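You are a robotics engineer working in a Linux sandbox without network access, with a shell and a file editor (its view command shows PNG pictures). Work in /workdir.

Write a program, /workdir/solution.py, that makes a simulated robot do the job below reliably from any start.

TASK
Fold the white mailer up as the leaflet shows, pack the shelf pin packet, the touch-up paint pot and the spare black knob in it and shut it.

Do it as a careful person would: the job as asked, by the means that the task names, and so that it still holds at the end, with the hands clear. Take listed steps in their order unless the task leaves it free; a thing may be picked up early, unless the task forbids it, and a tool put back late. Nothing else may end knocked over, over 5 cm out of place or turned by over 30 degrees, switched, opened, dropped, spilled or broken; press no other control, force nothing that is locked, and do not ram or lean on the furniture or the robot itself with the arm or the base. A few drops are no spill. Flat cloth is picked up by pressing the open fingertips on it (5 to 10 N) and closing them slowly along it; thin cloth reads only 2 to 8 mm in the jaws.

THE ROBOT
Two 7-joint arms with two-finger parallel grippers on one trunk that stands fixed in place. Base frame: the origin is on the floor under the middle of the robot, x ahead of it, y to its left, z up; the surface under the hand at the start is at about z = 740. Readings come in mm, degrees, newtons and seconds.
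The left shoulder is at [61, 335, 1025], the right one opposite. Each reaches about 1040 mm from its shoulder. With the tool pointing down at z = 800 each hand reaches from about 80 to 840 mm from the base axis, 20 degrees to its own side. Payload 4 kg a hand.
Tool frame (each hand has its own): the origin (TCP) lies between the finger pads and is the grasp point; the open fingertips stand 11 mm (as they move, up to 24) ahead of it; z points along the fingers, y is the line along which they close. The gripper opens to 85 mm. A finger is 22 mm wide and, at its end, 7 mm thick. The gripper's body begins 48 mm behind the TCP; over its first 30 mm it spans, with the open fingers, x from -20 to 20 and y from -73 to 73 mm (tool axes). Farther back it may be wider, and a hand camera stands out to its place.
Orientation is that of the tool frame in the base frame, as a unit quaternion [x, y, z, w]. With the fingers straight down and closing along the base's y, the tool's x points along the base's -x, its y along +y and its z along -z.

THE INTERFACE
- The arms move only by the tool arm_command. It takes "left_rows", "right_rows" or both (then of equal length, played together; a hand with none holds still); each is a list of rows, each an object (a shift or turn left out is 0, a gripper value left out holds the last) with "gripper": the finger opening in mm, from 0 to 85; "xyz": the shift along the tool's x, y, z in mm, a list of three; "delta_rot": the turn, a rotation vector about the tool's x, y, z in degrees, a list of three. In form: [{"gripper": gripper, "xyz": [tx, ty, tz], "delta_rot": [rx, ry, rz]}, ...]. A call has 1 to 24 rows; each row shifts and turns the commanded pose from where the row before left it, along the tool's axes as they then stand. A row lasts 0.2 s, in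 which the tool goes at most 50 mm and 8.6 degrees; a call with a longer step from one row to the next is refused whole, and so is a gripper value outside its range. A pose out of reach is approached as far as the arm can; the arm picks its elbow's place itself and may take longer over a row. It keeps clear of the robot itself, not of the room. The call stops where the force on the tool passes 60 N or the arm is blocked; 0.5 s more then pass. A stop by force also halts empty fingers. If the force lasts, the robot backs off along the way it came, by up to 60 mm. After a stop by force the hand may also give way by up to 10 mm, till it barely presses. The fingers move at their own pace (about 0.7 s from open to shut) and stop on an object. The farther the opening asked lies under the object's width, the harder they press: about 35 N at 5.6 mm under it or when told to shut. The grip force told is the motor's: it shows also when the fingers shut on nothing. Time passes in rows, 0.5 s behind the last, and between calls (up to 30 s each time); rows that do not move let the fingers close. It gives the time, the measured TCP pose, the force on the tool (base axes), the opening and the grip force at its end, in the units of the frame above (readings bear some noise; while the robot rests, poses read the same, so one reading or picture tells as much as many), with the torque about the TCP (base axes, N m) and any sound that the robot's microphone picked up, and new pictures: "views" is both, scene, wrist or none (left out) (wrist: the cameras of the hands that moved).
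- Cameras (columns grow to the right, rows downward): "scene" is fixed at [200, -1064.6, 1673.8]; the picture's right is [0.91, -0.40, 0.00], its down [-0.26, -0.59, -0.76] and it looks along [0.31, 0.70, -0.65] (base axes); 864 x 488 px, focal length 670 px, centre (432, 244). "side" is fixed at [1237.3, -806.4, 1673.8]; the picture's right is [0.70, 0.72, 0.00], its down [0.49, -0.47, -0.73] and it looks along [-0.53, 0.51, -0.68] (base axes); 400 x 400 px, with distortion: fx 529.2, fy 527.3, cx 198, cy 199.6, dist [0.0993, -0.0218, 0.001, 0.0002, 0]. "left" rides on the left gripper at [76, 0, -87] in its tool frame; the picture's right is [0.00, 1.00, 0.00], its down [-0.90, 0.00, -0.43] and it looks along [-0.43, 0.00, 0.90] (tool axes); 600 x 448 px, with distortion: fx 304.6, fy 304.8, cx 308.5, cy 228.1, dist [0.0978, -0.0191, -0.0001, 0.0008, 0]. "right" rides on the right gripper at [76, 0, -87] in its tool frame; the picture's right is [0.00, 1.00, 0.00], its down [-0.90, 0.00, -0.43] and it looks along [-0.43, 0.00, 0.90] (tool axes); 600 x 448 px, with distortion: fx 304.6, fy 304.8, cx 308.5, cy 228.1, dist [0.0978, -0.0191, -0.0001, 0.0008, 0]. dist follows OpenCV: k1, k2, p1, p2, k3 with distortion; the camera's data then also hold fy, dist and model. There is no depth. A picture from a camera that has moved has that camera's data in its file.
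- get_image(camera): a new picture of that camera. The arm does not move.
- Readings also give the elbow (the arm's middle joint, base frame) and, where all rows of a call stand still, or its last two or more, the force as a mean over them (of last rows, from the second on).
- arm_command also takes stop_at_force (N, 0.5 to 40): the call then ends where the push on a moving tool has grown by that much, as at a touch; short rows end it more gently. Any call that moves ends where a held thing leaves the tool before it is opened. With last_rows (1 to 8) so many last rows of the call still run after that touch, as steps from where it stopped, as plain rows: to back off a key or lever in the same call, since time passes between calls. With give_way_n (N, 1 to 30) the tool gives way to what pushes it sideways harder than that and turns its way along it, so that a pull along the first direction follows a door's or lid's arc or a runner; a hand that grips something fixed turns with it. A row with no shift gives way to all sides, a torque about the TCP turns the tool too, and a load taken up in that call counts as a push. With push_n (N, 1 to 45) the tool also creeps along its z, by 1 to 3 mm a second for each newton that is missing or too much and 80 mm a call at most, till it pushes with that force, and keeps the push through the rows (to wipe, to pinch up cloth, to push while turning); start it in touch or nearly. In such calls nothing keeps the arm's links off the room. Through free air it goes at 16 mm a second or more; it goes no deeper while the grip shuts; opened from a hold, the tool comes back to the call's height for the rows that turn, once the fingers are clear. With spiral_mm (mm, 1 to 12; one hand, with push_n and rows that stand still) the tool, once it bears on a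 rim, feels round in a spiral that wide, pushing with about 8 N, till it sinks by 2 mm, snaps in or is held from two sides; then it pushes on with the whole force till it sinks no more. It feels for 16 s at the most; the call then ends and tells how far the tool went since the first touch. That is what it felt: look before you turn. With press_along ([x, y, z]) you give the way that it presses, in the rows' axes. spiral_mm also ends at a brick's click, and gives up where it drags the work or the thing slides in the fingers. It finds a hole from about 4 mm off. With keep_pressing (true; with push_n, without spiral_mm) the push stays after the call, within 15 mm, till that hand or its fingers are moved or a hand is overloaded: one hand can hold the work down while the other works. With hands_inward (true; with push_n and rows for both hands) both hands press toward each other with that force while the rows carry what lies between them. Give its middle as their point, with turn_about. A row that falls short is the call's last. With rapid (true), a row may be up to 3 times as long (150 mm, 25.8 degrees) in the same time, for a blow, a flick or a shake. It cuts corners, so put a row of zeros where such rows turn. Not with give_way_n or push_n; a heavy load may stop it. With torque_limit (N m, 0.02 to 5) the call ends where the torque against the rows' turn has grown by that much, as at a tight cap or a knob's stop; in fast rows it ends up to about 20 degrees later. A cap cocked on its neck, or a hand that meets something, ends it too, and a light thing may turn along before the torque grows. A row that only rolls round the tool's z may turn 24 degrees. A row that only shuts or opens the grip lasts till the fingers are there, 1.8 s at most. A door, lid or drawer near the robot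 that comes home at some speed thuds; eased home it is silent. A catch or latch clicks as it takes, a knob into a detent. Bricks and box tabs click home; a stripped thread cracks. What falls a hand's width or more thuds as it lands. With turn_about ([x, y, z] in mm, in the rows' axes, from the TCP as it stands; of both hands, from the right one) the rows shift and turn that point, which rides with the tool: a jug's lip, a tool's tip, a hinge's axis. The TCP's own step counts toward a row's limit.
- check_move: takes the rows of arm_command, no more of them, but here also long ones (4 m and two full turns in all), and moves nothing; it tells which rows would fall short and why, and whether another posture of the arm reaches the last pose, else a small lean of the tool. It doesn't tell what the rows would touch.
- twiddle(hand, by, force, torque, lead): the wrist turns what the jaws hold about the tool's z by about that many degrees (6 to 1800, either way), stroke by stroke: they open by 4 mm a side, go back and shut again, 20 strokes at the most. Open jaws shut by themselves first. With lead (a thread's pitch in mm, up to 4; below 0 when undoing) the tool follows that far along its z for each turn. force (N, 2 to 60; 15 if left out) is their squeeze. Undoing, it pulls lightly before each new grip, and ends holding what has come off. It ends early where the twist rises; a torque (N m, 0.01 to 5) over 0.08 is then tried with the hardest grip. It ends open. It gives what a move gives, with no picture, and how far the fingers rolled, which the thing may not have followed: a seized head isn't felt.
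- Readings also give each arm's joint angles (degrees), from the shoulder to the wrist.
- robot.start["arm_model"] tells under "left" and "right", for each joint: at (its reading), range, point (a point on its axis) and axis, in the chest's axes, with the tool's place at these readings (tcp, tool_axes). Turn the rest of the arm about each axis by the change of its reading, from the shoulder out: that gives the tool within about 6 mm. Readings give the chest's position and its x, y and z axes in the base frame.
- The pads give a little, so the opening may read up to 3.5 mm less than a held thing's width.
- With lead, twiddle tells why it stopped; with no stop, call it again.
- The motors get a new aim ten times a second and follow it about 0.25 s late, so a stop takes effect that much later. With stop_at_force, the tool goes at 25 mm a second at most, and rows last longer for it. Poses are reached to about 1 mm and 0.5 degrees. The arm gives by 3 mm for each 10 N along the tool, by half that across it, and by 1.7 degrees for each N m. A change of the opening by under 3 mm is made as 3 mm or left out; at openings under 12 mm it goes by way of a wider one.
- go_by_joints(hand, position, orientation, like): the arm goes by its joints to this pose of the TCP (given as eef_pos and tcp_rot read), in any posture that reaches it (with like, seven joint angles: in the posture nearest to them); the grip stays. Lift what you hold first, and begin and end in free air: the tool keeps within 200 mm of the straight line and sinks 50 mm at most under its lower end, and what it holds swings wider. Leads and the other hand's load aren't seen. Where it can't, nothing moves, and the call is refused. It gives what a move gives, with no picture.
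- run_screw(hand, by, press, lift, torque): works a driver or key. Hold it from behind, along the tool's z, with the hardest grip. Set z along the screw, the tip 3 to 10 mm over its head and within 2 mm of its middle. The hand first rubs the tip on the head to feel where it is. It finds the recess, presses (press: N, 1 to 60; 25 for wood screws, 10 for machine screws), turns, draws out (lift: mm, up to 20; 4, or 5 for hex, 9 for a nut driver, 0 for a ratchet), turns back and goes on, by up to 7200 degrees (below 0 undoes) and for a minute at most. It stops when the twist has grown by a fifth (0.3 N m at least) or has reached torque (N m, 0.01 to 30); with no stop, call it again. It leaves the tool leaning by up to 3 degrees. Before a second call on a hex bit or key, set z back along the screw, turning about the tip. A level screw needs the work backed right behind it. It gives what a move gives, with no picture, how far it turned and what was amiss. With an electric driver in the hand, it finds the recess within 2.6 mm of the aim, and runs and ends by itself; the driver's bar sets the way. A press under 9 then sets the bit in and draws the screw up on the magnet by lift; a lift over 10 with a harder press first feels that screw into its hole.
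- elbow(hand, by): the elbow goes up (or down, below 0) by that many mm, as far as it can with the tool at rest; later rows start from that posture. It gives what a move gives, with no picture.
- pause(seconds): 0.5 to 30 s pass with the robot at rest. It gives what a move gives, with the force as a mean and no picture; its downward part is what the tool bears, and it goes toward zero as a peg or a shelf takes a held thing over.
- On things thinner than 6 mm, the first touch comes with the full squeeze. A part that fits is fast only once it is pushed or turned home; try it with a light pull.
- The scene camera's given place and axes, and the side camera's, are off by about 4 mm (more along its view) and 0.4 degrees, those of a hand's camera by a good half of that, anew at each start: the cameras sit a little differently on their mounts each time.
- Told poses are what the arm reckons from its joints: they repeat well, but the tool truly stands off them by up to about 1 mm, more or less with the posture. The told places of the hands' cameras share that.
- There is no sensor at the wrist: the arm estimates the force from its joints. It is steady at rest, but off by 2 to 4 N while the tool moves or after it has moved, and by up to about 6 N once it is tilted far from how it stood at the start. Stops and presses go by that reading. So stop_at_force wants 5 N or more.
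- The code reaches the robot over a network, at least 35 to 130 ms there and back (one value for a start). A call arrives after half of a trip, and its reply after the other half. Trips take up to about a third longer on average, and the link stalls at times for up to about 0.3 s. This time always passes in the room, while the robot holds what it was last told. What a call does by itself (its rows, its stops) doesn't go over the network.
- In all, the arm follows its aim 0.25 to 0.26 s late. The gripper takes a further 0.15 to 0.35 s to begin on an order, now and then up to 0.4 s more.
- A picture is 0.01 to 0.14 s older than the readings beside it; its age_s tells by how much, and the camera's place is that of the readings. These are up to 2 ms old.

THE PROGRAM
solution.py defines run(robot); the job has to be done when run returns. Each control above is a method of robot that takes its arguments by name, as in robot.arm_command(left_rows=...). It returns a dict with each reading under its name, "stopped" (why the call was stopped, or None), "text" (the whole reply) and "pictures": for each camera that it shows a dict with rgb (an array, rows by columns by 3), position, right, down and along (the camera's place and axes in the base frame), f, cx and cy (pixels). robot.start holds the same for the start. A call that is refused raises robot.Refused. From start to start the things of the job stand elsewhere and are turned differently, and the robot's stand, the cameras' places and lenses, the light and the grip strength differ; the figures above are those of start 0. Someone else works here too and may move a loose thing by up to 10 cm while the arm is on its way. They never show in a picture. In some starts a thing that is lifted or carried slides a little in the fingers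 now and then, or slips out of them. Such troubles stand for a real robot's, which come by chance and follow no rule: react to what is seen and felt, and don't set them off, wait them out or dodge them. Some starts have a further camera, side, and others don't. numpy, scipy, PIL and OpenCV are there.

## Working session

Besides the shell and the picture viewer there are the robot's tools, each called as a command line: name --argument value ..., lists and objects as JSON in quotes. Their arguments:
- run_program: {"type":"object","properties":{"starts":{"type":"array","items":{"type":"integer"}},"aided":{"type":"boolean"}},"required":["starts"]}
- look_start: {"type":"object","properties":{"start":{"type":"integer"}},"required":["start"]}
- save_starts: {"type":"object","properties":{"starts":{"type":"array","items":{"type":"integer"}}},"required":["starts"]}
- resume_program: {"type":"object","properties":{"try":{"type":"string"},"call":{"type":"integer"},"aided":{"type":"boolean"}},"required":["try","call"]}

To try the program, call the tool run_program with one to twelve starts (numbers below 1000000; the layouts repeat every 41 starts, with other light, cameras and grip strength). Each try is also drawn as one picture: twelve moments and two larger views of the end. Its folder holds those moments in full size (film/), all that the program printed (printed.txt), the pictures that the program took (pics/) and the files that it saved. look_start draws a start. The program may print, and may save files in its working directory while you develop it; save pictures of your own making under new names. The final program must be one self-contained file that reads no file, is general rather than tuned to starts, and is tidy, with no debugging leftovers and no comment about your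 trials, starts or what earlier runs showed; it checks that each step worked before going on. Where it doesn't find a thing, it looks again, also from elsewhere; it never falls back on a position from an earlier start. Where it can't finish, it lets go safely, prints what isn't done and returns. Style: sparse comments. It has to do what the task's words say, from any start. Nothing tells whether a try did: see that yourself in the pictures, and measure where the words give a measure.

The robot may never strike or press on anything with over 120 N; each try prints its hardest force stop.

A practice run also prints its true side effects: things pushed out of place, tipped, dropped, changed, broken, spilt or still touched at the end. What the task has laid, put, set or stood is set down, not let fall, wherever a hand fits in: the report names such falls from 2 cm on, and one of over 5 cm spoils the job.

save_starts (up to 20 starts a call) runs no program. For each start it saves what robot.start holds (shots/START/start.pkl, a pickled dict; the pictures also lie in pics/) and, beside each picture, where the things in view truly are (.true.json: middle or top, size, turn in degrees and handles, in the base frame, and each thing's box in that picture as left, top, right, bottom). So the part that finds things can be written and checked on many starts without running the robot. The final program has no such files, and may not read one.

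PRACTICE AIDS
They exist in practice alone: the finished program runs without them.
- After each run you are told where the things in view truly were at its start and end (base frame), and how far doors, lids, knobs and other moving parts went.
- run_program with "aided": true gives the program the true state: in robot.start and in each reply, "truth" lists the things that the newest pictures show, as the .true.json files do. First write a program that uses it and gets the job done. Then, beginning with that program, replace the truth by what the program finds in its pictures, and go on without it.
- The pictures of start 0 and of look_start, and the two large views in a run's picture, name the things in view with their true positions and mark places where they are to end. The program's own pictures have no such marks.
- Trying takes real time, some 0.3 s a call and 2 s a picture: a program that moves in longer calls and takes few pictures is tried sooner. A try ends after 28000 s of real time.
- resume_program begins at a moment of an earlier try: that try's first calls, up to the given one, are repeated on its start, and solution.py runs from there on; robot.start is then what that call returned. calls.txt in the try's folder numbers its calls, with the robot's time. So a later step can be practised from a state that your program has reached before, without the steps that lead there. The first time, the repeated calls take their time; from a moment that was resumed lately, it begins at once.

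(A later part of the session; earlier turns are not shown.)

View /workdir/tmp/m.png

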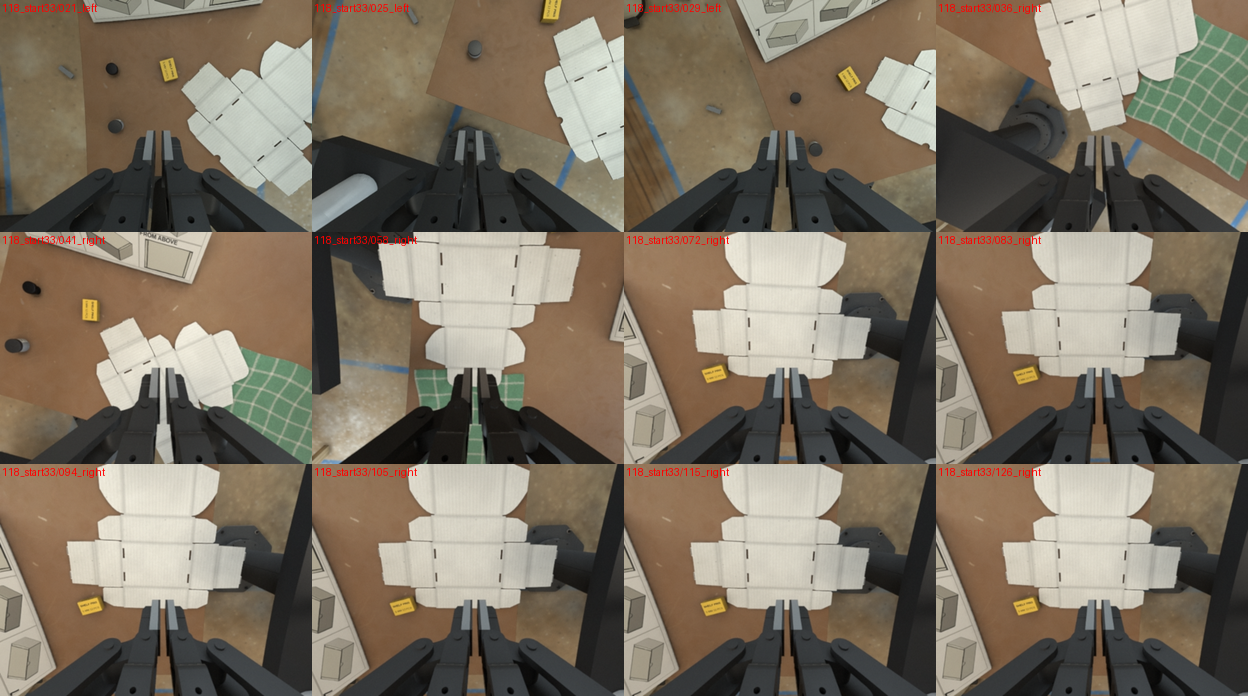

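```bash
cd /workdir && c(){ awk -v a=$2 -v b=$3 '$1>=a&&$1<=b{d=$2-t; k=substr($4,1,3); printf "%s:%s%.1f ",$1,(k=="arm"?"":k),d} {t=$2}' runs/118_start$1/calls.txt; echo; echo; }; c 39 16 75; c 37 215 300
```

```text
16:get0.1 17:7.5 18:2.1 19:2.4 20:4.2 21:1.2 22:1.6 23:3.8 24:4.4 25:pau1.1 26:get0.1 27:5.2 28:1.4 29:5.4 30:1.4 31:1.0 32:1.6 33:4.0 34:3.2 35:pau1.1 36:get0.1 37:4.5 38:1.4 39:4.3 40:1.4 41:1.8 42:1.2 43:1.8 44:1.9 45:go_5.0 46:go_6.8 47:3.9 48:pau1.1 49:get0.2 50:5.5 51:1.6 52:pau1.1 53:get0.1 54:6.1 55:1.2 56:pau1.1 57:get0.1 58:1.8 59:pau1.1 60:get0.1 61:6.2 62:1.5 63:2.1 64:3.8 65:1.9 66:3.7 67:5.7 68:1.3 69:pau1.1 70:get0.1 71:5.9 72:1.0 73:1.3 74:1.4 75:1.2 

215:5.2 216:1.4 217:5.3 218:1.2 219:pau7.5 220:2.8 221:1.2 222:3.6 223:1.2 224:5.3 225:1.2 226:pau7.6 227:2.9 228:1.2 229:5.4 230:pau1.0 231:get0.1 232:5.0 233:1.2 234:1.5 235:2.0 236:2.4 237:1.4 238:2.8 239:2.4 240:1.9 241:3.3 242:1.1 243:5.2 244:1.3 245:1.4 246:1.5 247:1.4 248:5.3 249:5.4 250:1.4 251:3.9 252:2.0 253:1.4 254:3.3 255:1.6 256:5.7 257:1.4 258:1.8 259:1.1 260:1.8 261:1.5 262:go_4.0 263:go_3.9 264:1.7 265:4.1 266:pau1.1 267:get0.0 268:3.4 269:3.8 270:1.2 271:1.3 272:1.3 273:2.9 274:1.2 275:1.2 276:1.3 277:2.4 278:pau1.0 279:get0.1 280:5.2 281:1.2 282:1.5 283:2.0 284:2.3 285:1.0 286:2.8 287:4.5 288:5.3 289:2.0 290:4.6 291:1.9 292:1.4 293:2.1 294:1.6 295:1.4 296:5.3 297:1.4 298:3.4 299:1.9 300:2.2 
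```

```bash
cd /workdir && md5sum solution.py tmp/solution_118.py && wc -l src/*.py && cat src/a_geom.py src/b_arms.py
```

```text
fec4a426b6830ab47e58b72182dee339  solution.py
fec4a426b6830ab47e58b72182dee339  tmp/solution_118.py
  112 src/a_geom.py
  152 src/b_arms.py
  106 src/c_view.py
  206 src/d_mailer.py
  127 src/e_things.py
   72 src/f_route.py
  142 src/g_bench.py
  368 src/h_fold.py
  162 src/i_pack.py
   62 src/j_shut.py
   82 src/k_job.py
   17 src/l_run.py
 1608 total
"""Folds a flat roll-end mailer with two hands, packs three things in it and shuts it, by the hand cameras alone."""
import math
import re
from contextlib import suppress
from functools import partial

import cv2
import numpy as np
from scipy import ndimage, optimize
from scipy.spatial.transform import Rotation

HANDS = ('left', 'right')
EX, EY, UP = np.eye(3)
TABLE = 740


class Failed(Exception):
    pass


class OutOfReach(Failed):
    pass


def vec(*a):
    return np.array(a, float)


def sind(a):
    return np.sin(np.radians(a))


def cosd(a):
    return np.cos(np.radians(a))


def wrap(a):
    return (a + 180) % 360 - 180


def turn(axis, degrees):
    return Rotation.from_rotvec(np.radians(degrees) * np.asarray(axis, float)).as_matrix()


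def heading(a):
    return vec(cosd(a), sind(a), 0)


def bearing_of(way):
    return math.degrees(math.atan2(way[1], way[0]))


def aim(camera, toward=0, lean=0):
    """Hand attitude: the bearing of its camera, and a lean of its body toward a bearing."""
    return vec(camera, -lean * sind(toward), lean * cosd(toward))


def matrix(att):
    upright = np.column_stack([heading(att[0]), heading(att[0] - 90), -UP])
    return turn([att[1], att[2], 0], 1) @ upright


def attitude(R):
    axis = np.cross(UP, -R[:, 2])
    size = np.linalg.norm(axis)
    tilt = axis / max(size, 1e-9) * math.degrees(math.atan2(size, -R[2, 2]))
    x = turn(tilt, -1) @ R[:, 0]
    return vec(bearing_of(x), tilt[0], tilt[1])


def turned(att, *turns):
    R = matrix(att)
    for axis, degrees in turns:
        R = turn(axis, degrees) @ R
    return attitude(R)


TCP = vec(0, 0, 0)
TIP = vec(0, 0, 24)
WRIST = vec(0, 0, -310)


class Spot:
    """A point of the hand (tool frame) at a place, with an attitude and an opening."""

    def __init__(self, at, att, point=TIP, grip=None):
        self.at, self.att = np.asarray(at, float), np.asarray(att, float)
        self.point, self.grip = np.asarray(point, float), grip

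    def moved(self, by, grip=None):
        return Spot(self.at + by, self.att, self.point, self.grip if grip is None else grip)

    def place_of(self, point):
        return self.at + (point - self.point) @ matrix(self.att).T


class Frame:
    """An upright frame on the table."""

    def __init__(self, x, y, z, yaw):
        self.origin, self.yaw = vec(x, y, z), yaw
        self.axes = turn(UP, yaw)

    def out(self, p):
        return np.asarray(p, float) @ self.axes.T + self.origin

    def into(self, p):
        return (np.asarray(p, float) - self.origin) @ self.axes

    def spot(self, at, att, point=TIP, grip=None):
        tilt = self.axes[:2, :2] @ att[1:]
        return Spot(self.out(at), vec(att[0] + self.yaw, *tilt), point, grip)


SIDE = {'left': 1, 'right': -1}
OTHER = {'left': 'right', 'right': 'left'}
SHOULDER = {hand: vec(61, 335 * side, 1025) for hand, side in SIDE.items()}
REACH = 700
SHUT = 4


def sole(att):
    """How far the lowest corner of the shut fingertips lies under their middle."""
    R = matrix(att)
    return 11 * abs(R[2, 0]) + 9.5 * abs(R[2, 1])


def fingertip(opening):
    """How far the fingertips stand ahead of the TCP."""
    return math.sqrt(57.5 ** 2 - (opening / 2 - 5.7) ** 2) - 33


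def stretch(hand, spot):
    """From the shoulder to the wrist."""
    return spot.place_of(WRIST) - SHOULDER[hand]


def reachable(hand, spot):
    """A spot in free air, drawn toward the shoulder as far as the arm needs."""
    arm = stretch(hand, spot)
    excess = 1 - math.sqrt(max(REACH ** 2 - arm[2] ** 2, 0)) / max(np.hypot(*arm[:2]), 1)
    return spot.moved(-max(excess, 0) * vec(*arm[:2], 0))


def unwound(hand, att):
    """The same attitude with its roll inside the range of that wrist."""
    least = 135 * SIDE[hand]
    return vec((att[0] - least) % 360 + least, att[1], att[2])


class Arms:
    """Turns spots into rows and keeps track of what each hand was told."""

    def __init__(self, robot):
        self.robot, self.now, self.clicks = robot, robot.start, 0
        self.pos, self.att = {}, {}
        for hand in HANDS:
            self.adopt(hand)

    def measured(self, hand):
        return np.array(self.now[hand + '_eef_pos']), Rotation.from_quat(self.now[hand + '_tcp_rot']).as_matrix()

    def adopt(self, hand):
        self.pos[hand], R = self.measured(hand)
        self.att[hand] = unwound(hand, attitude(R))

    def told(self, hand, point=TIP):
        return self.pos[hand] + matrix(self.att[hand]) @ point

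    def where(self, hand, point=TIP):
        p, R = self.measured(hand)
        return p + R @ point

    def force(self, hand):
        return np.array(self.now[hand + '_force'])

    def width(self, hand):
        return self.now[hand + '_gripper_width']

    def twisted(self, hand):
        """Passing near a straight wrist or an upright shoulder can leave the arm wound half round."""
        return max(abs(angle) for angle in self.now[hand + '_joint angles'][0:5:2]) > 115

    def shifted(self, hand, by, grip=None):
        return Spot(self.pos[hand] + by, self.att[hand], TCP, grip)

    def path(self, hand, spots, step, swing):
        p, att, poses = self.pos[hand], self.att[hand], []
        for s in spots:
            a0, a1, p0 = att, unwound(hand, s.att), p + matrix(att) @ s.point
            angle = abs(a1[0] - a0[0]) + np.linalg.norm(a1[1:] - a0[1:])
            way = np.linalg.norm(s.at - p0) + np.radians(angle) * np.linalg.norm(s.point)
            n = max(1, math.ceil(way / step - 1e-6), math.ceil(angle / swing - 1e-6))
            for t in np.arange(1, n + 1) / n:
                att = a0 + t * (a1 - a0)
                p = p0 + t * (s.at - p0) - matrix(att) @ s.point
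                poses.append((p, att, s.grip))
        return poses

    def rows(self, hand, poses):
        p, R, rows = self.pos[hand], matrix(self.att[hand]), []
        for q, att, grip in poses:
            Q = matrix(att)
            rows.append({'xyz': (R.T @ (q - p)).tolist(),
                         'delta_rot': np.degrees(Rotation.from_matrix(R.T @ Q).as_rotvec()).tolist()})
            if grip is not None:
                rows[-1]['gripper'] = float(grip)
            p, R = q, Q
        return rows

    def move(self, ways, step=40, swing=8, carrying=False, **options):
        """ways: spots by hand. Returns True where a touch that was asked for ended the move."""
        paths = {h: self.path(h, spots, step, swing) for h, spots in ways.items()}
        for _ in range(30):
            if not any(paths.values()):
                return False
            n = min(24, max(map(len, paths.values())))
            parts = {h: (p + p[-1:] * n)[:n] for h, p in paths.items() if p}
            before = {h: (self.pos[h], self.att[h], None) for h in HANDS}
            self.note(self.robot.arm_command(**{h + '_rows': self.rows(h, p) for h, p in parts.items()}, **options))
            text = self.now['text']
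            if self.now['stopped']:
                for h in HANDS:
                    self.adopt(h)
                row = re.search(r'stopped in row (\d+).*left the tool', text)
                if not row and 'stop_at_force' in options:
                    return True
                if not row or carrying:
                    raise Failed(self.now['stopped'])
                # Card that was only being pushed counted as held: go on, with the other hand's press restored.
                for h in HANDS:
                    rest = paths[h][min(int(row[1]), len(paths[h])) - 1:] if paths.get(h) else [before[h]]
                    paths[h] = self.rejoin(h, rest)
                continue
            for h, part in parts.items():
                self.pos[h], self.att[h] = part[-1][:2]
                paths[h] = paths[h][n:]
                if f'{h} hand out of reach' in text:
                    self.adopt(h)
                    if np.linalg.norm(self.pos[h] - part[-1][0]) > 15:
                        raise OutOfReach(f'out of reach of the {h} hand')
                    paths[h] = paths[h] and self.rejoin(h, paths[h])
        raise Failed('a move did not end')

    def rejoin(self, hand, poses):
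        p, att, grip = poses[0]
        return self.path(hand, [Spot(p, att, TCP, grip)], 6, 4) + poses[1:]

    def note(self, reply):
        self.now = reply
        self.clicks += sum(sounds.count('click') for sounds in re.findall(r'heard: (.*)', reply['text']))

    def wait(self, seconds):
        self.note(self.robot.pause(seconds=seconds))

    def press(self, hand, force):
        self.note(self.robot.arm_command(**{hand + '_rows': [{'xyz': [0, 0, 0]}] * 8}, push_n=force))
        self.back_off(hand)

    def back_off(self, *hands):
        """After a press by force the aim lies at an unknown depth, so the hands rise and are read anew."""
        self.move({hand: [self.shifted(hand, 36 * UP)] for hand in hands}, step=6)
        for hand in hands:
            self.adopt(hand)
```

```bash
cd /workdir && cat src/f_route.py src/g_bench.py
```

```text
def patch(x0, x1, y0, y1):
    return np.array([(x, y, 0) for x in (x0, x1) for y in (y0, y1)], float)


class Router:
    """Finds ways for the mailer over the table that keep it off the things, the leaflet and the cloth."""

    def __init__(self, table, things, folds):
        self.table = table
        self.solid = np.clip(20 - table.standing, 0, 30)
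        for name, frame in things.items():
            self.solid += np.clip(RADIUS[name] + 16 - np.linalg.norm(table.cells - frame.origin, axis=2), 0, None)
        self.cloth = np.clip(10 - table.cloth, 0, None) * 0.06
        self.void = np.clip(25 - table.inside, 0, 40) * 0.3
        self.shape = [slab for slab in slabs(Frame(0, 0, 0, 0), folds) if slab[:, 2].min() < 35]

    def load(self, field, shapes, yaw):
        """For each place of the mailer, how much of the field these shapes cover."""
        half = 90
        kernel = np.zeros((2 * half + 1,) * 2, np.float32)
        for corners in shapes:
            cells = (corners @ turn(UP, yaw).T)[:, 1::-1] / self.table.cell + half
            cv2.fillConvexPoly(kernel, cv2.convexHull(np.round(cells).astype(np.int32)), 1)
        return cv2.filter2D(field.astype(np.float32), -1, kernel, borderType=cv2.BORDER_REPLICATE)

    def strain(self, yaw, wrists):
        """How far arms would be cramped or stretched, each with its wrist at a point of the mailer's frame."""
        lengths = [np.linalg.norm(self.table.cells + turn(UP, yaw) @ wrist - SHOULDER[hand], axis=2)
                   for hand, wrist in wrists]
        return sum((length - np.clip(length, 295, REACH + 15)) ** 2 for length in lengths)

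    def passing(self, yaw):
        return self.load(self.solid + self.cloth, self.shape, yaw) + self.load(self.void, [PANELS['base'][3]], yaw)

    def ending(self, yaw, xs, ys, zones, wrists=()):
        """xs and ys: least, best and most. zones: patches the hands need, with weights for things and cloth."""
        cells = self.table.cells
        arm = np.linalg.norm((cells + 85 * EY - SHOULDER['left'])[..., :2], axis=2)
        cost = 2 * self.passing(yaw) + self.strain(yaw, wrists) + 0.5 * np.clip(arm - (REACH - 20), 0, None) ** 2
        for values, (least, best, most) in zip(np.moveaxis(cells, -1, 0), (xs, ys)):
            cost += 0.002 * (values - best) ** 2 + 0.5 * (values - np.clip(values, least, most)) ** 2
        for zone, solid, cloth in zones:
            cost += self.load(solid * self.solid + cloth * np.clip(8 - self.table.cloth, 0, 20), [zone], yaw)
        return cost

    def gain(self, start, yaw, wishes):
        """How much better the best place is than the present one."""
        return self.table.at(self.ending(start.yaw, *wishes), start.origin[None])[0] - self.ending(yaw, *wishes).min()

    def way(self, start, yaw, wishes, wrists=()):
        swing, best = wrap(yaw - start.yaw), (np.inf, None)
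        stride = 0.015 * (np.arange(-8, 9) * self.table.cell) ** 2
        ending = self.ending(yaw, *wishes)
        for swing in [swing] + [swing - 360 * np.sign(swing)] * bool(abs(swing) > 110):
            yaws = start.yaw + swing * np.r_[[0] * 4, np.linspace(0, 1, math.ceil(abs(swing) / 10) + 1), [1] * 4]
            ahead = [ending]
            for a in yaws[-2::-1]:
                least = ndimage.grey_erosion(ahead[0], structure=-stride[:, None])
                least = ndimage.grey_erosion(least, structure=-stride[None])
                ahead.insert(0, least + 0.5 * (self.passing(a) + self.strain(a, wrists)))
            place, frames = start.origin, []
            for a, costs in zip(yaws, ahead):
                costs = costs + 0.015 * np.sum((self.table.cells - place) ** 2, 2)
                last, place = place, self.table.cells[np.unravel_index(costs.argmin(), costs.shape)]
                steps = 1 + int(np.linalg.norm(place - last) / 30)
                frames += [Frame(*between, a) for between in np.linspace(last, place, steps + 1)[1:]]
            total = self.table.at(ahead[0], start.origin[None])[0] + abs(swing)
            if total < best[0]:
                best = (total, frames)
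        return best[1]


PARK = {'left': vec(510, 400, 1080), 'right': vec(510, -520, 1080)}
POSTURE = [-19, 16, -45, 86, 11, 82, -26]
# Two rounds of looks over the table: the hand, where it looks, and its camera's bearing.
ROUNDS = ([('right', 650, -330, -15), ('right', 560, -200, 85), ('left', 560, -40, -100), ('left', 680, 40, 0)],
          [('left', 480, 150, 20), ('left', 760, 170, -20), ('right', 480, -250, 30), ('right', 760, -150, 20)])


class Bench:
    """What is known of the table, and the moves that find it out."""

    def __init__(self, robot):
        self.robot, self.arms = robot, Arms(robot)
        self.error = {hand: np.zeros(6) for hand in HANDS}
        self.box, self.table, self.things, self.packed = None, None, {}, set()
        self.folds, self.tabs = dict.fromkeys(PANELS, 0), {1: 0, -1: 0}

    def go(self, hand, *spots, **options):
        return self.arms.move({hand: list(spots)}, **options)

    def ease(self, hand, *spots, step=5, swing=8, force=22):
        """A move that should meet no more than the spring of the card."""
        if self.go(hand, *spots, step=step, swing=swing, stop_at_force=force):
            raise Failed('the card is caught')

    def lift(self, hand, by=50):
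        self.go(hand, self.arms.shifted(hand, UP * 15), step=5)
        self.go(hand, reachable(hand, self.arms.shifted(hand, UP * by)))

    def mailer(self):
        return slabs(self.box, self.folds)

    def travel(self, ways, again=True):
        """Each hand goes to its spot over the top of everything; an arm that winds up on the way starts afresh."""
        self.settle(*filter(self.arms.twisted, ways))
        clear = max([TABLE + 50] + [slab[:, 2].max() for slab in self.mailer()]) + 45 if self.box else TABLE + 280
        routes = {}
        for hand, spot in ways.items():
            start, end = self.arms.told(hand), spot.place_of(TIP)
            over = [Spot([*start[:2], max(start[2], clear)], self.arms.att[hand]),
                    Spot([*end[:2], max(end[2], clear)], spot.att, grip=spot.grip)]
            routes[hand] = [reachable(hand, s) for s in over] + [spot]
        try:
            self.arms.move(routes)
            awry = list(filter(self.arms.twisted, ways))
        except OutOfReach:
            if not again:
                raise
            awry = list(ways)
        if awry and again:
            self.settle(*awry)
            self.travel(ways, False)

    def settle(self, *hands):
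        """The arms rise and take the elbow-up posture from which each step starts."""
        hands = [hand for hand in hands if np.linalg.norm(self.arms.pos[hand] - PARK[hand]) > 5]
        rise = {hand: TABLE + 320 - self.arms.pos[hand][2] for hand in hands}
        with suppress(OutOfReach):
            self.arms.move({hand: [reachable(hand, self.arms.shifted(hand, UP * rise[hand]))]
                            for hand in hands if rise[hand] > 20})
        waiting = sorted(hands, reverse=True) * 2
        while waiting:
            hand = waiting.pop(0)
            try:
                self.arms.note(self.robot.go_by_joints(hand=hand, position=PARK[hand].tolist(),
                                                       orientation=[1, 0, 0, 0], like=POSTURE))
                waiting = [h for h in waiting if h != hand]
            except self.robot.Refused:
                with suppress(OutOfReach):
                    self.go(hand, Spot(PARK[hand], self.arms.att[hand], TCP))
            self.arms.adopt(hand)

    def view(self, hand):
        self.arms.wait(0.5)
        return View(hand, self.robot.get_image(camera=hand)['pictures'][hand], self.arms, self.error, self.table)

    def look(self, hand, target, eye, bearings=range(0, 360, 30)):
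        """A picture of the target from this far off it, at the bearing that neither cramps nor stretches the arm."""
        def pose(bearing):
            sight = matrix(aim(bearing)) @ vec(-sind(10), 0, cosd(10))
            axis = np.cross(eye, sight) / np.linalg.norm(eye)
            return Spot(target + eye, turned(aim(bearing), (axis, math.degrees(1))), CAMERA, SHUT)

        spot = min(map(pose, bearings), key=lambda s: abs(np.hypot(*stretch(hand, s)[:2]) - 490))
        self.travel({hand: reachable(hand, spot)})
        return self.view(hand)

    def look_round(self, looks):
        views = []
        for hand, x, y, bearing in looks:
            self.settle(OTHER[hand])
            views.append(self.look(hand, vec(x, y, TABLE), 450 * UP - 80 * heading(bearing), [bearing]))
        return views

    def survey(self):
        """Finds the flat mailer and the things, and trues the hand cameras on the mailer's outline."""
        views = []
        for looks in ROUNDS:
            views += self.look_round(looks)
            box = search_mailer(views, {}, vec(560, -150, TABLE), 300, range(0, 360, 4))
            box, _, share = fit_mailer(views, box, {}, calibrate=True)
            if share > 0.7:
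                self.box = box
                self.table = Table(views, self.mailer())
                self.things = find_things(views, list(SOLIDS), self.mailer(), self.table)
                if len(self.things) == len(SOLIDS):
                    return
        if not self.box:
            raise Failed('the mailer was not found')

    def read_mailer(self, views, doubtful, radius=120, swing=40, least=0.65):
        """Updates the mailer's place and its doubtful folds. Returns whether the views bear them out."""
        box, folds, share = locate_mailer(views, self.box, self.folds, doubtful, radius, swing)
        if share > least:
            self.box = box
            self.table.follow_cloth(views[0], self.mailer())
            self.folds.update({name: min(folds[name], 92) for names in doubtful for name in names})
        return share > least

    def aside(self, hand):
        return Spot([490, self.box.origin[1] + 400 * SIDE[hand], TABLE + 280], aim(0, 90 * SIDE[hand], 10), grip=SHUT)

    def glance(self, hand, x=0, y=-15, height=400, at=None):
        """A picture of the mailer from over this point of it."""
        target = self.box.out([*(at or (x, y)), 0])
        return self.look(hand, target, self.box.out([x, y, height]) - target, [self.box.yaw - 90, self.box.yaw + 90])

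    def inspect(self, hand, *doubtful, y=-15, also=None):
        """Finds the mailer anew, from other sides too where one look is not enough. Returns the view from over it."""
        if np.linalg.norm((self.arms.pos[OTHER[hand]] - self.box.origin)[:2]) < 380:
            self.travel({OTHER[hand]: self.aside(OTHER[hand])})
        for _ in range(3):
            expected = self.box
            views = [self.glance(hand, 0, y)] + [self.glance(hand, *eye, at=(0, 0)) for eye in also or []]
            if not self.read_mailer(views, doubtful):
                views += [self.glance(hand, x, y, 470) for x, y in ((-110, -40), (110, 40))]
                if not self.read_mailer(views, doubtful, 240, 88, 0.45):
                    raise Failed('the mailer was not found again')
            if np.linalg.norm(self.box.origin - expected.origin) < 40:
                break
        return views[0]
```

```bash
cd /workdir && cat src/h_fold.py
```

```text
class Fold(Bench):
    """The folds, in the mailer's frame: X to its right, Y toward the lid."""
    held, lean = None, 0

    def router(self):
        return Router(self.table, self.things, self.folds)

    def wrist(self, hand, spot):
        return hand, self.box.into(spot.place_of(WRIST))

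    def flat_wishes(self, *zones):
        near = self.table.near
        return (near + 165, near + 180, 625), (-260, -130, 40), zones

    def stroke(self, router, frames, ends):
        """Fingertip spots that drag the mailer by two of its points through as many of the frames as they can."""
        start, table, pivot = self.box, self.table, (ends[0] + ends[1]) / 2
        # A panel that is pressed while it lies on the cloth takes the cloth along.
        stroke, margin = [], 130 if table.at(table.cloth, np.vstack(self.mailer())).min() < 0 else 12
        for frame in [start] + frames:
            # The card slips under the fingers, so they go farther than it has to.
            middle = start.out(pivot) + (frame.out(pivot) - start.out(pivot)) / 0.8
            tips = middle + (ends - pivot) @ turn(UP, start.yaw + (frame.yaw - start.yaw) / 0.68).T
            if (abs(wrap(bearing_of(tips[0] - tips[1]) - 90)) > 52
                    or np.linalg.norm(tips - start.out(ends), axis=1).max() > 150):
                break
            # Leaning back adds reach, but close to the robot it would straighten the wrist.
            atts = [aim(90 * SIDE[hand], np.interp(tip[0], [560, 700], [85, 120]) * SIDE[hand], 24)
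                    for hand, tip in zip(HANDS, tips)]
            spots = {hand: Spot(tip + UP * sole(att), att, grip=SHUT) for hand, tip, att in zip(HANDS, tips, atts)}
            if (min(table.at(table.inside, tips)) < 18 or min(table.at(table.cloth, tips)) < margin
                    or min(table.at(table.standing, tips)) < 70 or max(table.at(router.solid, tips)) > 0
                    or not all(280 < np.linalg.norm(stretch(hand, spot)) < REACH for hand, spot in spots.items())):
                break
            stroke.append(spots)
        return stroke

    def drag(self, router, frames):
        """Two fingertips drag the flat mailer. They press near panel corners, where it turns most easily."""
        points = [vec(*p, 3) for p in whole((72, -88), (76, -46), (76, 46), (62, 112), (60, 205),
                                            (104, -76), (104, 76), (135, 0))]
        pairs = [np.array([p, q]) for p in points for q in points if 155 < np.linalg.norm(p - q) < 300]
        pairs.sort(key=lambda ends: np.linalg.norm(ends.mean(0) - 50 * EY) - 0.5 * np.linalg.norm(ends[0] - ends[1]))
        stroke = max((self.stroke(router, frames, ends) for ends in pairs), key=len)
        if len(stroke) < 2:
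            raise Failed('there is no room to drag the mailer')
        self.travel({hand: stroke[0][hand].moved(15 * UP) for hand in HANDS})
        self.arms.move({hand: [stroke[0][hand].moved(-5 * UP)] for hand in HANDS}, step=6)
        self.arms.move({hand: [spots[hand].moved(-5 * UP) for spots in stroke[:1] * 4 + stroke] for hand in HANDS},
                       step=12, push_n=14)
        self.box = frames[(len(stroke) - 2) * 3 // 4]
        self.arms.back_off(*HANDS)

    def lay_out(self):
        """Drags the flat mailer till its lid points to the right and its front edge is free."""
        wishes = self.flat_wishes((patch(-8, 68, -158, -100), 3, 0.3), (patch(-20, 60, 265, 322), 3, 0.03))
        for strokes in range(14):
            router = self.router()
            if abs(wrap(self.box.yaw - 180)) < 7 and router.gain(self.box, 180, wishes) < 40 + 10 * strokes:
                return
            self.drag(router, router.way(self.box, 180, wishes))
            self.inspect('right', y=70)
        raise Failed('the flat mailer could not be turned')

    def touch(self, x, y, z, att, grip=SHUT):
        """The lowest corner of the fingertips at this height."""
        return self.box.spot([x, y, z + sole(att)], att, grip=grip)

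    def bear(self, hand, force):
        """Lowers a fingertip from just over the card till it presses about this hard."""
        free = self.arms.force(hand)[2]
        for most in (9, 5, 4, 4, 3, 3):
            missing = force - (self.arms.force(hand)[2] - free)
            if missing < 4:
                return
            self.go(hand, self.arms.shifted(hand, -UP * min(0.3 * missing + 1, most)), step=3)

    def hold_down(self, hand, x, y, att, grip=SHUT, force=25):
        self.go(hand, self.touch(x, y, 70, att, grip), self.touch(x, y, 25, att, grip))
        self.go(hand, self.touch(x, y, 6, att, grip), step=5)
        self.bear(hand, force)

    def scoop(self, hand, x, edge):
        """One finger lifts the edge by friction, the other steps under it. The camera faces the lid."""
        S, out = self.box.spot, np.sign(edge)
        first, second = vec(-11 * out, 23.75, 22.5), vec(-11 * out, -23.75, 22.5)

        def att(yaw, roll, lean):
            return turned(aim(90 - out * yaw), (EY, -roll), (EX, -out * lean))

        def at(outward, z, dx=23.75):
            return [x + dx, edge + out * outward, z]

        level = att(5, 0, 0)
        self.go(hand, S(at(10, 80), level, first, 40), S(at(10, 12), level, first))
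        self.go(hand, S(at(10, -1.5), level, first), S(at(-6, -1.5), level, first), S(at(-7, 15), level, first),
                S(at(-8, 32), level, first), S(at(-8, 32), att(5, 12, 0), first), S(at(-7, 32), att(5, 12, 45), first),
                S(at(-5, 32), att(-8, 12, 45), first), S(at(-14, 18, -23.75), att(-8, 0, 45), second),
                S(at(-14, 18, -23.75), att(0, 0, 45), second), step=4, swing=5)
        self.go(hand, *[S(at(inward, z, 0), att(0, 0, lean), vec(-11 * out, 0, 24), SHUT)
                        for inward, z, lean in ((-14, 18, 45), (-29, 31, 55))], step=4, swing=2)

    def wall_spot(self, out, x, angle, radius, lean):
        """The fingertip's upper edge on the outer face of the front (-1) or back (1) wall."""
        return self.box.spot([x, out * (56.5 + radius * cosd(angle) + 1.5 * sind(angle)),
                              1.5 + radius * sind(angle) - 1.5 * cosd(angle)],
                             aim(90, 90 * out, lean), vec(-11 * out, 0, 24))

    def push_wall(self, hand, out, x, angles, radius, leans, step=10):
        way = np.broadcast(angles, radius, np.interp(angles, [90, 140], leans))
        self.go(hand, *[self.wall_spot(out, x, *stage) for stage in way], step=step)

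    def front_wall(self):
        """Creases are bent well past upright and held there, as the card springs back."""
        if self.folds['front'] < 30:
            self.lay_out()
        S = self.box.spot
        self.travel({'left': S([30, -135, 150], aim(90), grip=40), 'right': S([30, 170, 150], aim(90), grip=SHUT)})
        self.hold_down('right', 30, 170, aim(90))
        self.scoop('left', 30, -114.8)
        # The card would slip off the finger if let go, so the holder slides to the base in touch with it.
        self.go('right', self.touch(30, 170, 1, aim(90)), step=3)
        self.go('right', *[self.touch(30, y, z, aim(90, 90, 35)) for y, z in ((100, 1.5), (55, 3), (3, 7))], step=8)
        self.bear('right', 22)
        self.box = Frame(*self.box.out([0, -4, 0]), self.box.yaw)
        self.push_wall('left', -1, 30, np.linspace(45, 151, 15), 47, (50, 30))
        self.folds.update({'front': 88, ('ear', 1, -1): -16, ('ear', -1, -1): -16})
        self.arms.wait(9)
        self.push_wall('left', -1, 30, np.linspace(142, 55, 9), 47, (45, 30), step=15)
        self.arms.move({h: [self.arms.shifted(h, UP * 15), self.arms.shifted(h, UP * 110)] for h in HANDS}, step=15)

    def back_wall(self):
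        """The lid serves as a lever at first; the last of the crease needs a push close to it."""
        flat, wishes = self.folds['back'] < 30, self.flat_wishes((patch(-20, 60, 265, 322), 3, 1))
        if flat and self.router().gain(self.box, 180, wishes) > 60:
            self.take_front_wall('left')
            self.slide('left', 180, wishes)
            self.let_go('left')
            self.inspect('right', y=70)
        S, leaning = self.box.spot, aim(0, 0, 32)
        self.travel({'left': S([200, -22, 110], leaning, grip=52),
                     'right': S([20, 290, 120], aim(90), grip=40) if flat else self.wall_spot(1, 58, 25, 260, 52)})
        # Two fingertips on the flat side wall keep the mailer from turning, clear of the lid's way.
        self.hold_down('left', 139, -22, leaning, 52, 36)
        if flat:
            self.scoop('right', 20, 278)
            self.push_wall('right', 1, 20, np.r_[12:101:5, 95:67:-7], 188, (48, 48), step=7)
        self.folds.update({'back': 87, ('ear', 1, 1): -14, ('ear', -1, 1): -14})
        free = self.arms.force('right')[2]
        self.push_wall('right', 1, 58, np.linspace(68 if flat else 25, 134, 13), 80, (52, 32), step=5)
        for angle in range(138, 167, 4):
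            if angle < 150 or self.arms.force('right')[2] < free + 13:
                self.push_wall('right', 1, 58, [angle], 80, (52, 32), step=2)
        self.arms.wait(20)
        self.push_wall('right', 1, 58, np.linspace(150, 60, 10), 80, (52, 32), step=20)
        self.go('right', self.wall_spot(1, 58, 40, 170, 40))
        self.lift('left', 120)

    def wall_grip(self, hand, box, back=0, roll=0, grip=None):
        """Hand astride the front wall, leaning to its own side; roll raises the other side of the mailer."""
        side = SIDE[hand]
        rolled, pivot = turn(EY, side * roll), vec(side * 150, 0, 0)
        att = turned(aim(90 + 90 * side, 90 - 90 * side, self.lean), (EY, side * roll))
        at = vec(side * (42 + back * sind(self.lean)), -56.5, 32.5 + back * cosd(self.lean))
        return box.spot(pivot + rolled @ (at - pivot), att, TIP, grip)

    def pinch(self, hand, spot):
        self.go(hand, spot.moved(0, grip=0))
        if not 0.8 < self.arms.width(hand) < 7:
            raise Failed('the card is not between the fingers')

    def take_front_wall(self, hand):
        outward, self.lean = self.box.axes @ vec(0, -7, 0), 15
        self.travel({hand: self.wall_grip(hand, self.box, back=130, grip=46).moved(outward)})
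        self.go(hand, self.wall_grip(hand, self.box, back=40).moved(outward))
        self.go(hand, self.wall_grip(hand, self.box).moved(outward), step=10)
        self.pinch(hand, self.wall_grip(hand, self.box))
        self.held = self.box

    def slide(self, hand, yaw, wishes):
        frames = self.router().way(self.box, yaw, wishes, [self.wrist(hand, self.wall_grip(hand, self.box))])
        way = [self.wall_grip(hand, frame).moved(1.5 * UP) for frame in frames]
        self.box = self.held = frames[-1]
        self.go(hand, *way, self.wall_grip(hand, self.held), step=20, swing=5, carrying=True)

    def lean_away(self, hand):
        """Takes the wall anew, out of the other hand's way. Turning the mailer at this lean would flip the wrist."""
        self.go(hand, self.wall_grip(hand, self.held, grip=22))
        self.lean = 35
        self.go(hand, self.wall_grip(hand, self.held))
        self.pinch(hand, self.wall_grip(hand, self.held))

    def let_go(self, hand):
        self.go(hand, self.wall_grip(hand, self.held, grip=24))
        self.go(hand, *[self.wall_grip(hand, self.held, back) for back in (50, 150)], step=20)

    def flap_spot(self, hinge, angle, clear=0):
        """Fingertip on the outer face of an ear or wing folded by angle about its upright hinge."""
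        side, end = np.sign(hinge[:2])
        along = vec(side * cosd(angle), -end * sind(angle), 0)
        normal = vec(side * sind(angle), end * cosd(angle), 0)
        bearing = 90 - 90 * side + side * end * np.interp(angle, [30, 150], [20, -20])
        att = aim(bearing, bearing, 42)
        R = matrix(att)
        reach = 11 * abs(R[:, 0] @ normal) + 9.5 * abs(R[:, 1] @ normal)
        return self.box.spot(hinge + 34 * along + (1.5 + reach + clear) * normal, att, grip=SHUT)

    def fold_flap(self, hand, name, hinge, most):
        outward = self.box.axes @ vec(SIDE[hand], 0, 0)
        start = self.flap_spot(hinge, -25, 25)
        self.travel({hand: start.moved(50 * outward + 100 * UP)})
        self.go(hand, start.moved(20 * outward))
        sweep = [self.flap_spot(hinge, a) for a in np.linspace(-10, most, 14)]
        self.go(hand, self.flap_spot(hinge, -25, 12), *sweep, step=10)
        self.folds[name] = 95
        self.arms.wait(7)
        self.go(hand, *[self.flap_spot(hinge, a) for a in np.linspace(145, 70, 6)], step=12)
        self.go(hand, self.arms.shifted(hand, 80 * outward + 60 * UP))

    def set_lid(self, hand):
        """Leaning back, the lid lifts its ear into the side wall's way; leaning forward, it puts its wing there."""
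        side = SIDE[hand]

        def at(back=0, bend=0, grip=None):
            att = turned(aim(90 - 90 * side, 90 - 90 * side, 45), (UP, side * bend), (EX, -6))
            return self.box.spot([side * (100 + back), 65 + 23 * sind(bend), 122 + back], att, TIP, grip)

        self.travel({hand: at(100, grip=80)})
        self.go(hand, at(40))
        self.go(hand, at(), step=12)
        self.pinch(hand, at())
        self.go(hand, at(bend=16), at(bend=16), swing=4)
        self.go(hand, at(bend=10, grip=30))
        self.go(hand, at(45, 10), at(100), step=15)

    def square_ears(self, hand):
        """An ear that stands out, even a little, pins the side wall down."""
        def at(outward, z):
            bearing = 90 - 90 * SIDE[hand]
            return self.box.spot([SIDE[hand] * outward, 0, z], aim(bearing, bearing, 45), grip=26)

        self.travel({hand: at(200, 100)})
        self.go(hand, at(135, 22))
        self.go(hand, at(84, 22), at(120, 22), step=10)
        self.go(hand, at(210, 100))

    def roll_in(self, hand):
        """Raises the side wall and rolls its inner half over the ears."""
        side, holder = SIDE[hand], OTHER[hand]

        def at(outward, z, lean, grip=SHUT):
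            point = vec(0, side * (grip / 2 + 3.75), fingertip(grip))
            return self.box.spot([side * outward, 0, z], aim(270, 90 - 90 * side, lean), point, grip)

        def rising(a, grip):
            return at(88.3 + 106 * cosd(a) + 6 * sind(a), 1.5 + 106 * sind(a) - 6 * cosd(a), 45, grip)

        def rolling(a):
            lean = np.interp(a, [20, 110], [45, 5])
            return at(85 - 45 * sind(a) + 6 * cosd(a), 60 + 45 * cosd(a) + 3 * sind(a), lean, 52)

        self.set_lid(hand)
        if self.folds['inner', side] < 30:
            self.square_ears(hand)
            self.travel({hand: at(245, 110, 45)})
            self.go(holder, *[self.wall_grip(holder, self.held, roll=r) for r in (2, 4, 6, 8)], carrying=True)
            self.go(hand, at(240, 22, 45))
            self.go(hand, at(192, 22, 45), step=10)
            self.go(holder, self.wall_grip(holder, self.held), step=5, swing=2)
            self.ease(hand, *[rising(a, SHUT) for a in range(20, 61, 8)], *[rising(60, 52)] * 3,
                      *[rising(a, 52) for a in range(68, 101, 8)], *[rolling(a) for a in range(30, 61, 10)])
        else:
            self.travel({hand: at(170, 130, 45, 52)})
            self.ease(hand, at(160, 77, 45, 52), at(62, 80, 42, 52))
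        self.ease(hand, *[rolling(a) for a in range(70, 121, 10)])

    def astride(self, side, outward, z, grip=None):
        return self.box.spot([side * outward, 0, z], aim(270), grip=grip)

    def lock_wall(self, hand):
        """Squeezes the doubled wall till its tabs click into their slots, and presses its top flat."""
        side = SIDE[hand]
        at = partial(self.astride, side)
        self.arms.clicks = self.tabs[side]
        self.ease(hand, at(71, 29, 44), at(74.5, 20, 37), step=3, swing=2)
        for _ in range(4):
            self.ease(hand, at(76.5, 13, 33), step=2)
            # The tabs ride up over the base, so the fingers rise with them as they close.
            self.go(hand, at(80, 15, 26), at(83, 18, 18), step=1)
            self.go(hand, at(84, 18), at(84, 18, 0))
            if self.arms.width(hand) < 12:
                # The inner finger keeps the tabs over their slots and strokes them down.
                self.go(hand, at(89.5, 18), at(89.5, 18, 13), at(89.5, 8), at(85, 8), step=1)
            if self.arms.clicks:
                break
        self.go(hand, at(85, 12), at(85, 12, 26 if self.arms.clicks else 46))
        self.ease(hand, at(85, 80), force=14)
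        # Turned across the wall, the fingertips cannot miss its inner half or get astride it.
        for y in (-26, -12, -34):
            over = self.box.spot([side * 82, y, 80], aim(270 + 38 * side), grip=SHUT)
            self.go(hand, over.moved(5 * UP), over, over)
            free = self.arms.force(hand)[2]
            self.go(hand, over.moved(-23 * UP), step=3)
            if self.arms.force(hand)[2] > free + 4:
                self.arms.press(hand, 24)
            self.tabs[side] = self.arms.clicks
            if self.tabs[side] >= 2:
                return

    def check_hold(self, hand, ears):
        """The hold fixes the mailer's place but for a shift along the wall, and a look gives that."""
        views = [self.glance(hand, SIDE[hand] * 150, 0)]
        if not self.read_mailer(views, [[ear] for ear in ears], least=0.5):
            views += [self.glance(hand, SIDE[hand] * 190, y, at=(SIDE[hand] * 130, 0)) for y in (-80, 80)]
            if not self.read_mailer(views, [[ear] for ear in ears], least=0.4):
                raise Failed('the mailer was lost from view')
        x, y, _ = self.held.into(self.box.origin)
        if abs(x) > 20 or abs(y) > 14 or abs(wrap(self.box.yaw - self.held.yaw)) > 8:
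            raise Failed('the mailer slipped')
        self.box = Frame(*self.held.out([x, 0, 0]), self.held.yaw)

    def side(self, hand):
        """Ears and wall of one side, while the other hand holds the front wall."""
        side, holder, near = SIDE[hand], OTHER[hand], self.table.near
        zones = [(patch(side * 200, side * 265, -30, 30), 3, 0), (patch(side * 85, side * 165, -130, 130), 2, 0),
                 (patch(side * 100, side * 320, -190, 60), 0.15, 0), (patch(side * -40, side * -85, -95, -50), 2, 0)]
        start = self.flap_spot(vec(side * 85, 58, 18), -25, 25)
        wrists = [self.wrist(hand, start.moved(self.box.axes @ vec(side * 50, 0, z))) for z in (0, 100)]
        self.travel({hand: self.aside(hand)})
        self.take_front_wall(holder)
        self.slide(holder, 90, ((max(near + 90, 480), max(near + 110, 505), 550), (-330, -180, -20), zones, wrists))
        self.lean_away(holder)
        ears = [('ear', side, end) for end in (-1, 1)] if self.folds['inner', side] < 30 else []
        for tries in range(4):
            self.check_hold(hand, ears)
            flat = [ear for ear in ears if self.folds[ear] < 50]
            if not flat:
                break
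            if tries == 3:
                raise Failed('an ear would not stay in')
            for ear in flat:
                self.fold_flap(hand, ear, vec(side * 85, ear[2] * 58, 18), 165 if ear[2] > 0 else 160)
        if self.folds['inner', side] < 90:
            self.roll_in(hand)
        else:
            self.travel({hand: self.astride(side, 71, 100, 44)})
        self.folds.update(dict.fromkeys(ears + ['front', 'back'] + [(part, side) for part in SIDE_WALL], 90))
        self.lock_wall(hand)
        self.let_go(holder)

    def lid_grip(self, hand, back=0, grip=None):
        """Hand astride the upright lid and its tuck flap, leaning to its own side."""
        side = SIDE[hand]
        return self.box.spot([side * (40 + back * sind(35)), 57.5, 163 + back * cosd(35)],
                             aim(90 + 90 * side, 90 - 90 * side, 35), TIP, grip)

    def wing(self, hand):
        holder, name = OTHER[hand], ('wing', SIDE[hand])
        self.travel({hand: self.aside(hand)})
        self.travel({holder: self.lid_grip(holder, 130, 50)})
        self.go(holder, self.lid_grip(holder, 90))
        self.go(holder, self.lid_grip(holder), step=15)
        self.pinch(holder, self.lid_grip(holder))
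        self.fold_flap(hand, name, vec(SIDE[hand] * 77, 57.5, 128), 165)
        self.go(holder, self.lid_grip(holder, grip=30))
        self.go(holder, self.lid_grip(holder, 90), self.lid_grip(holder, 150), step=20)
```

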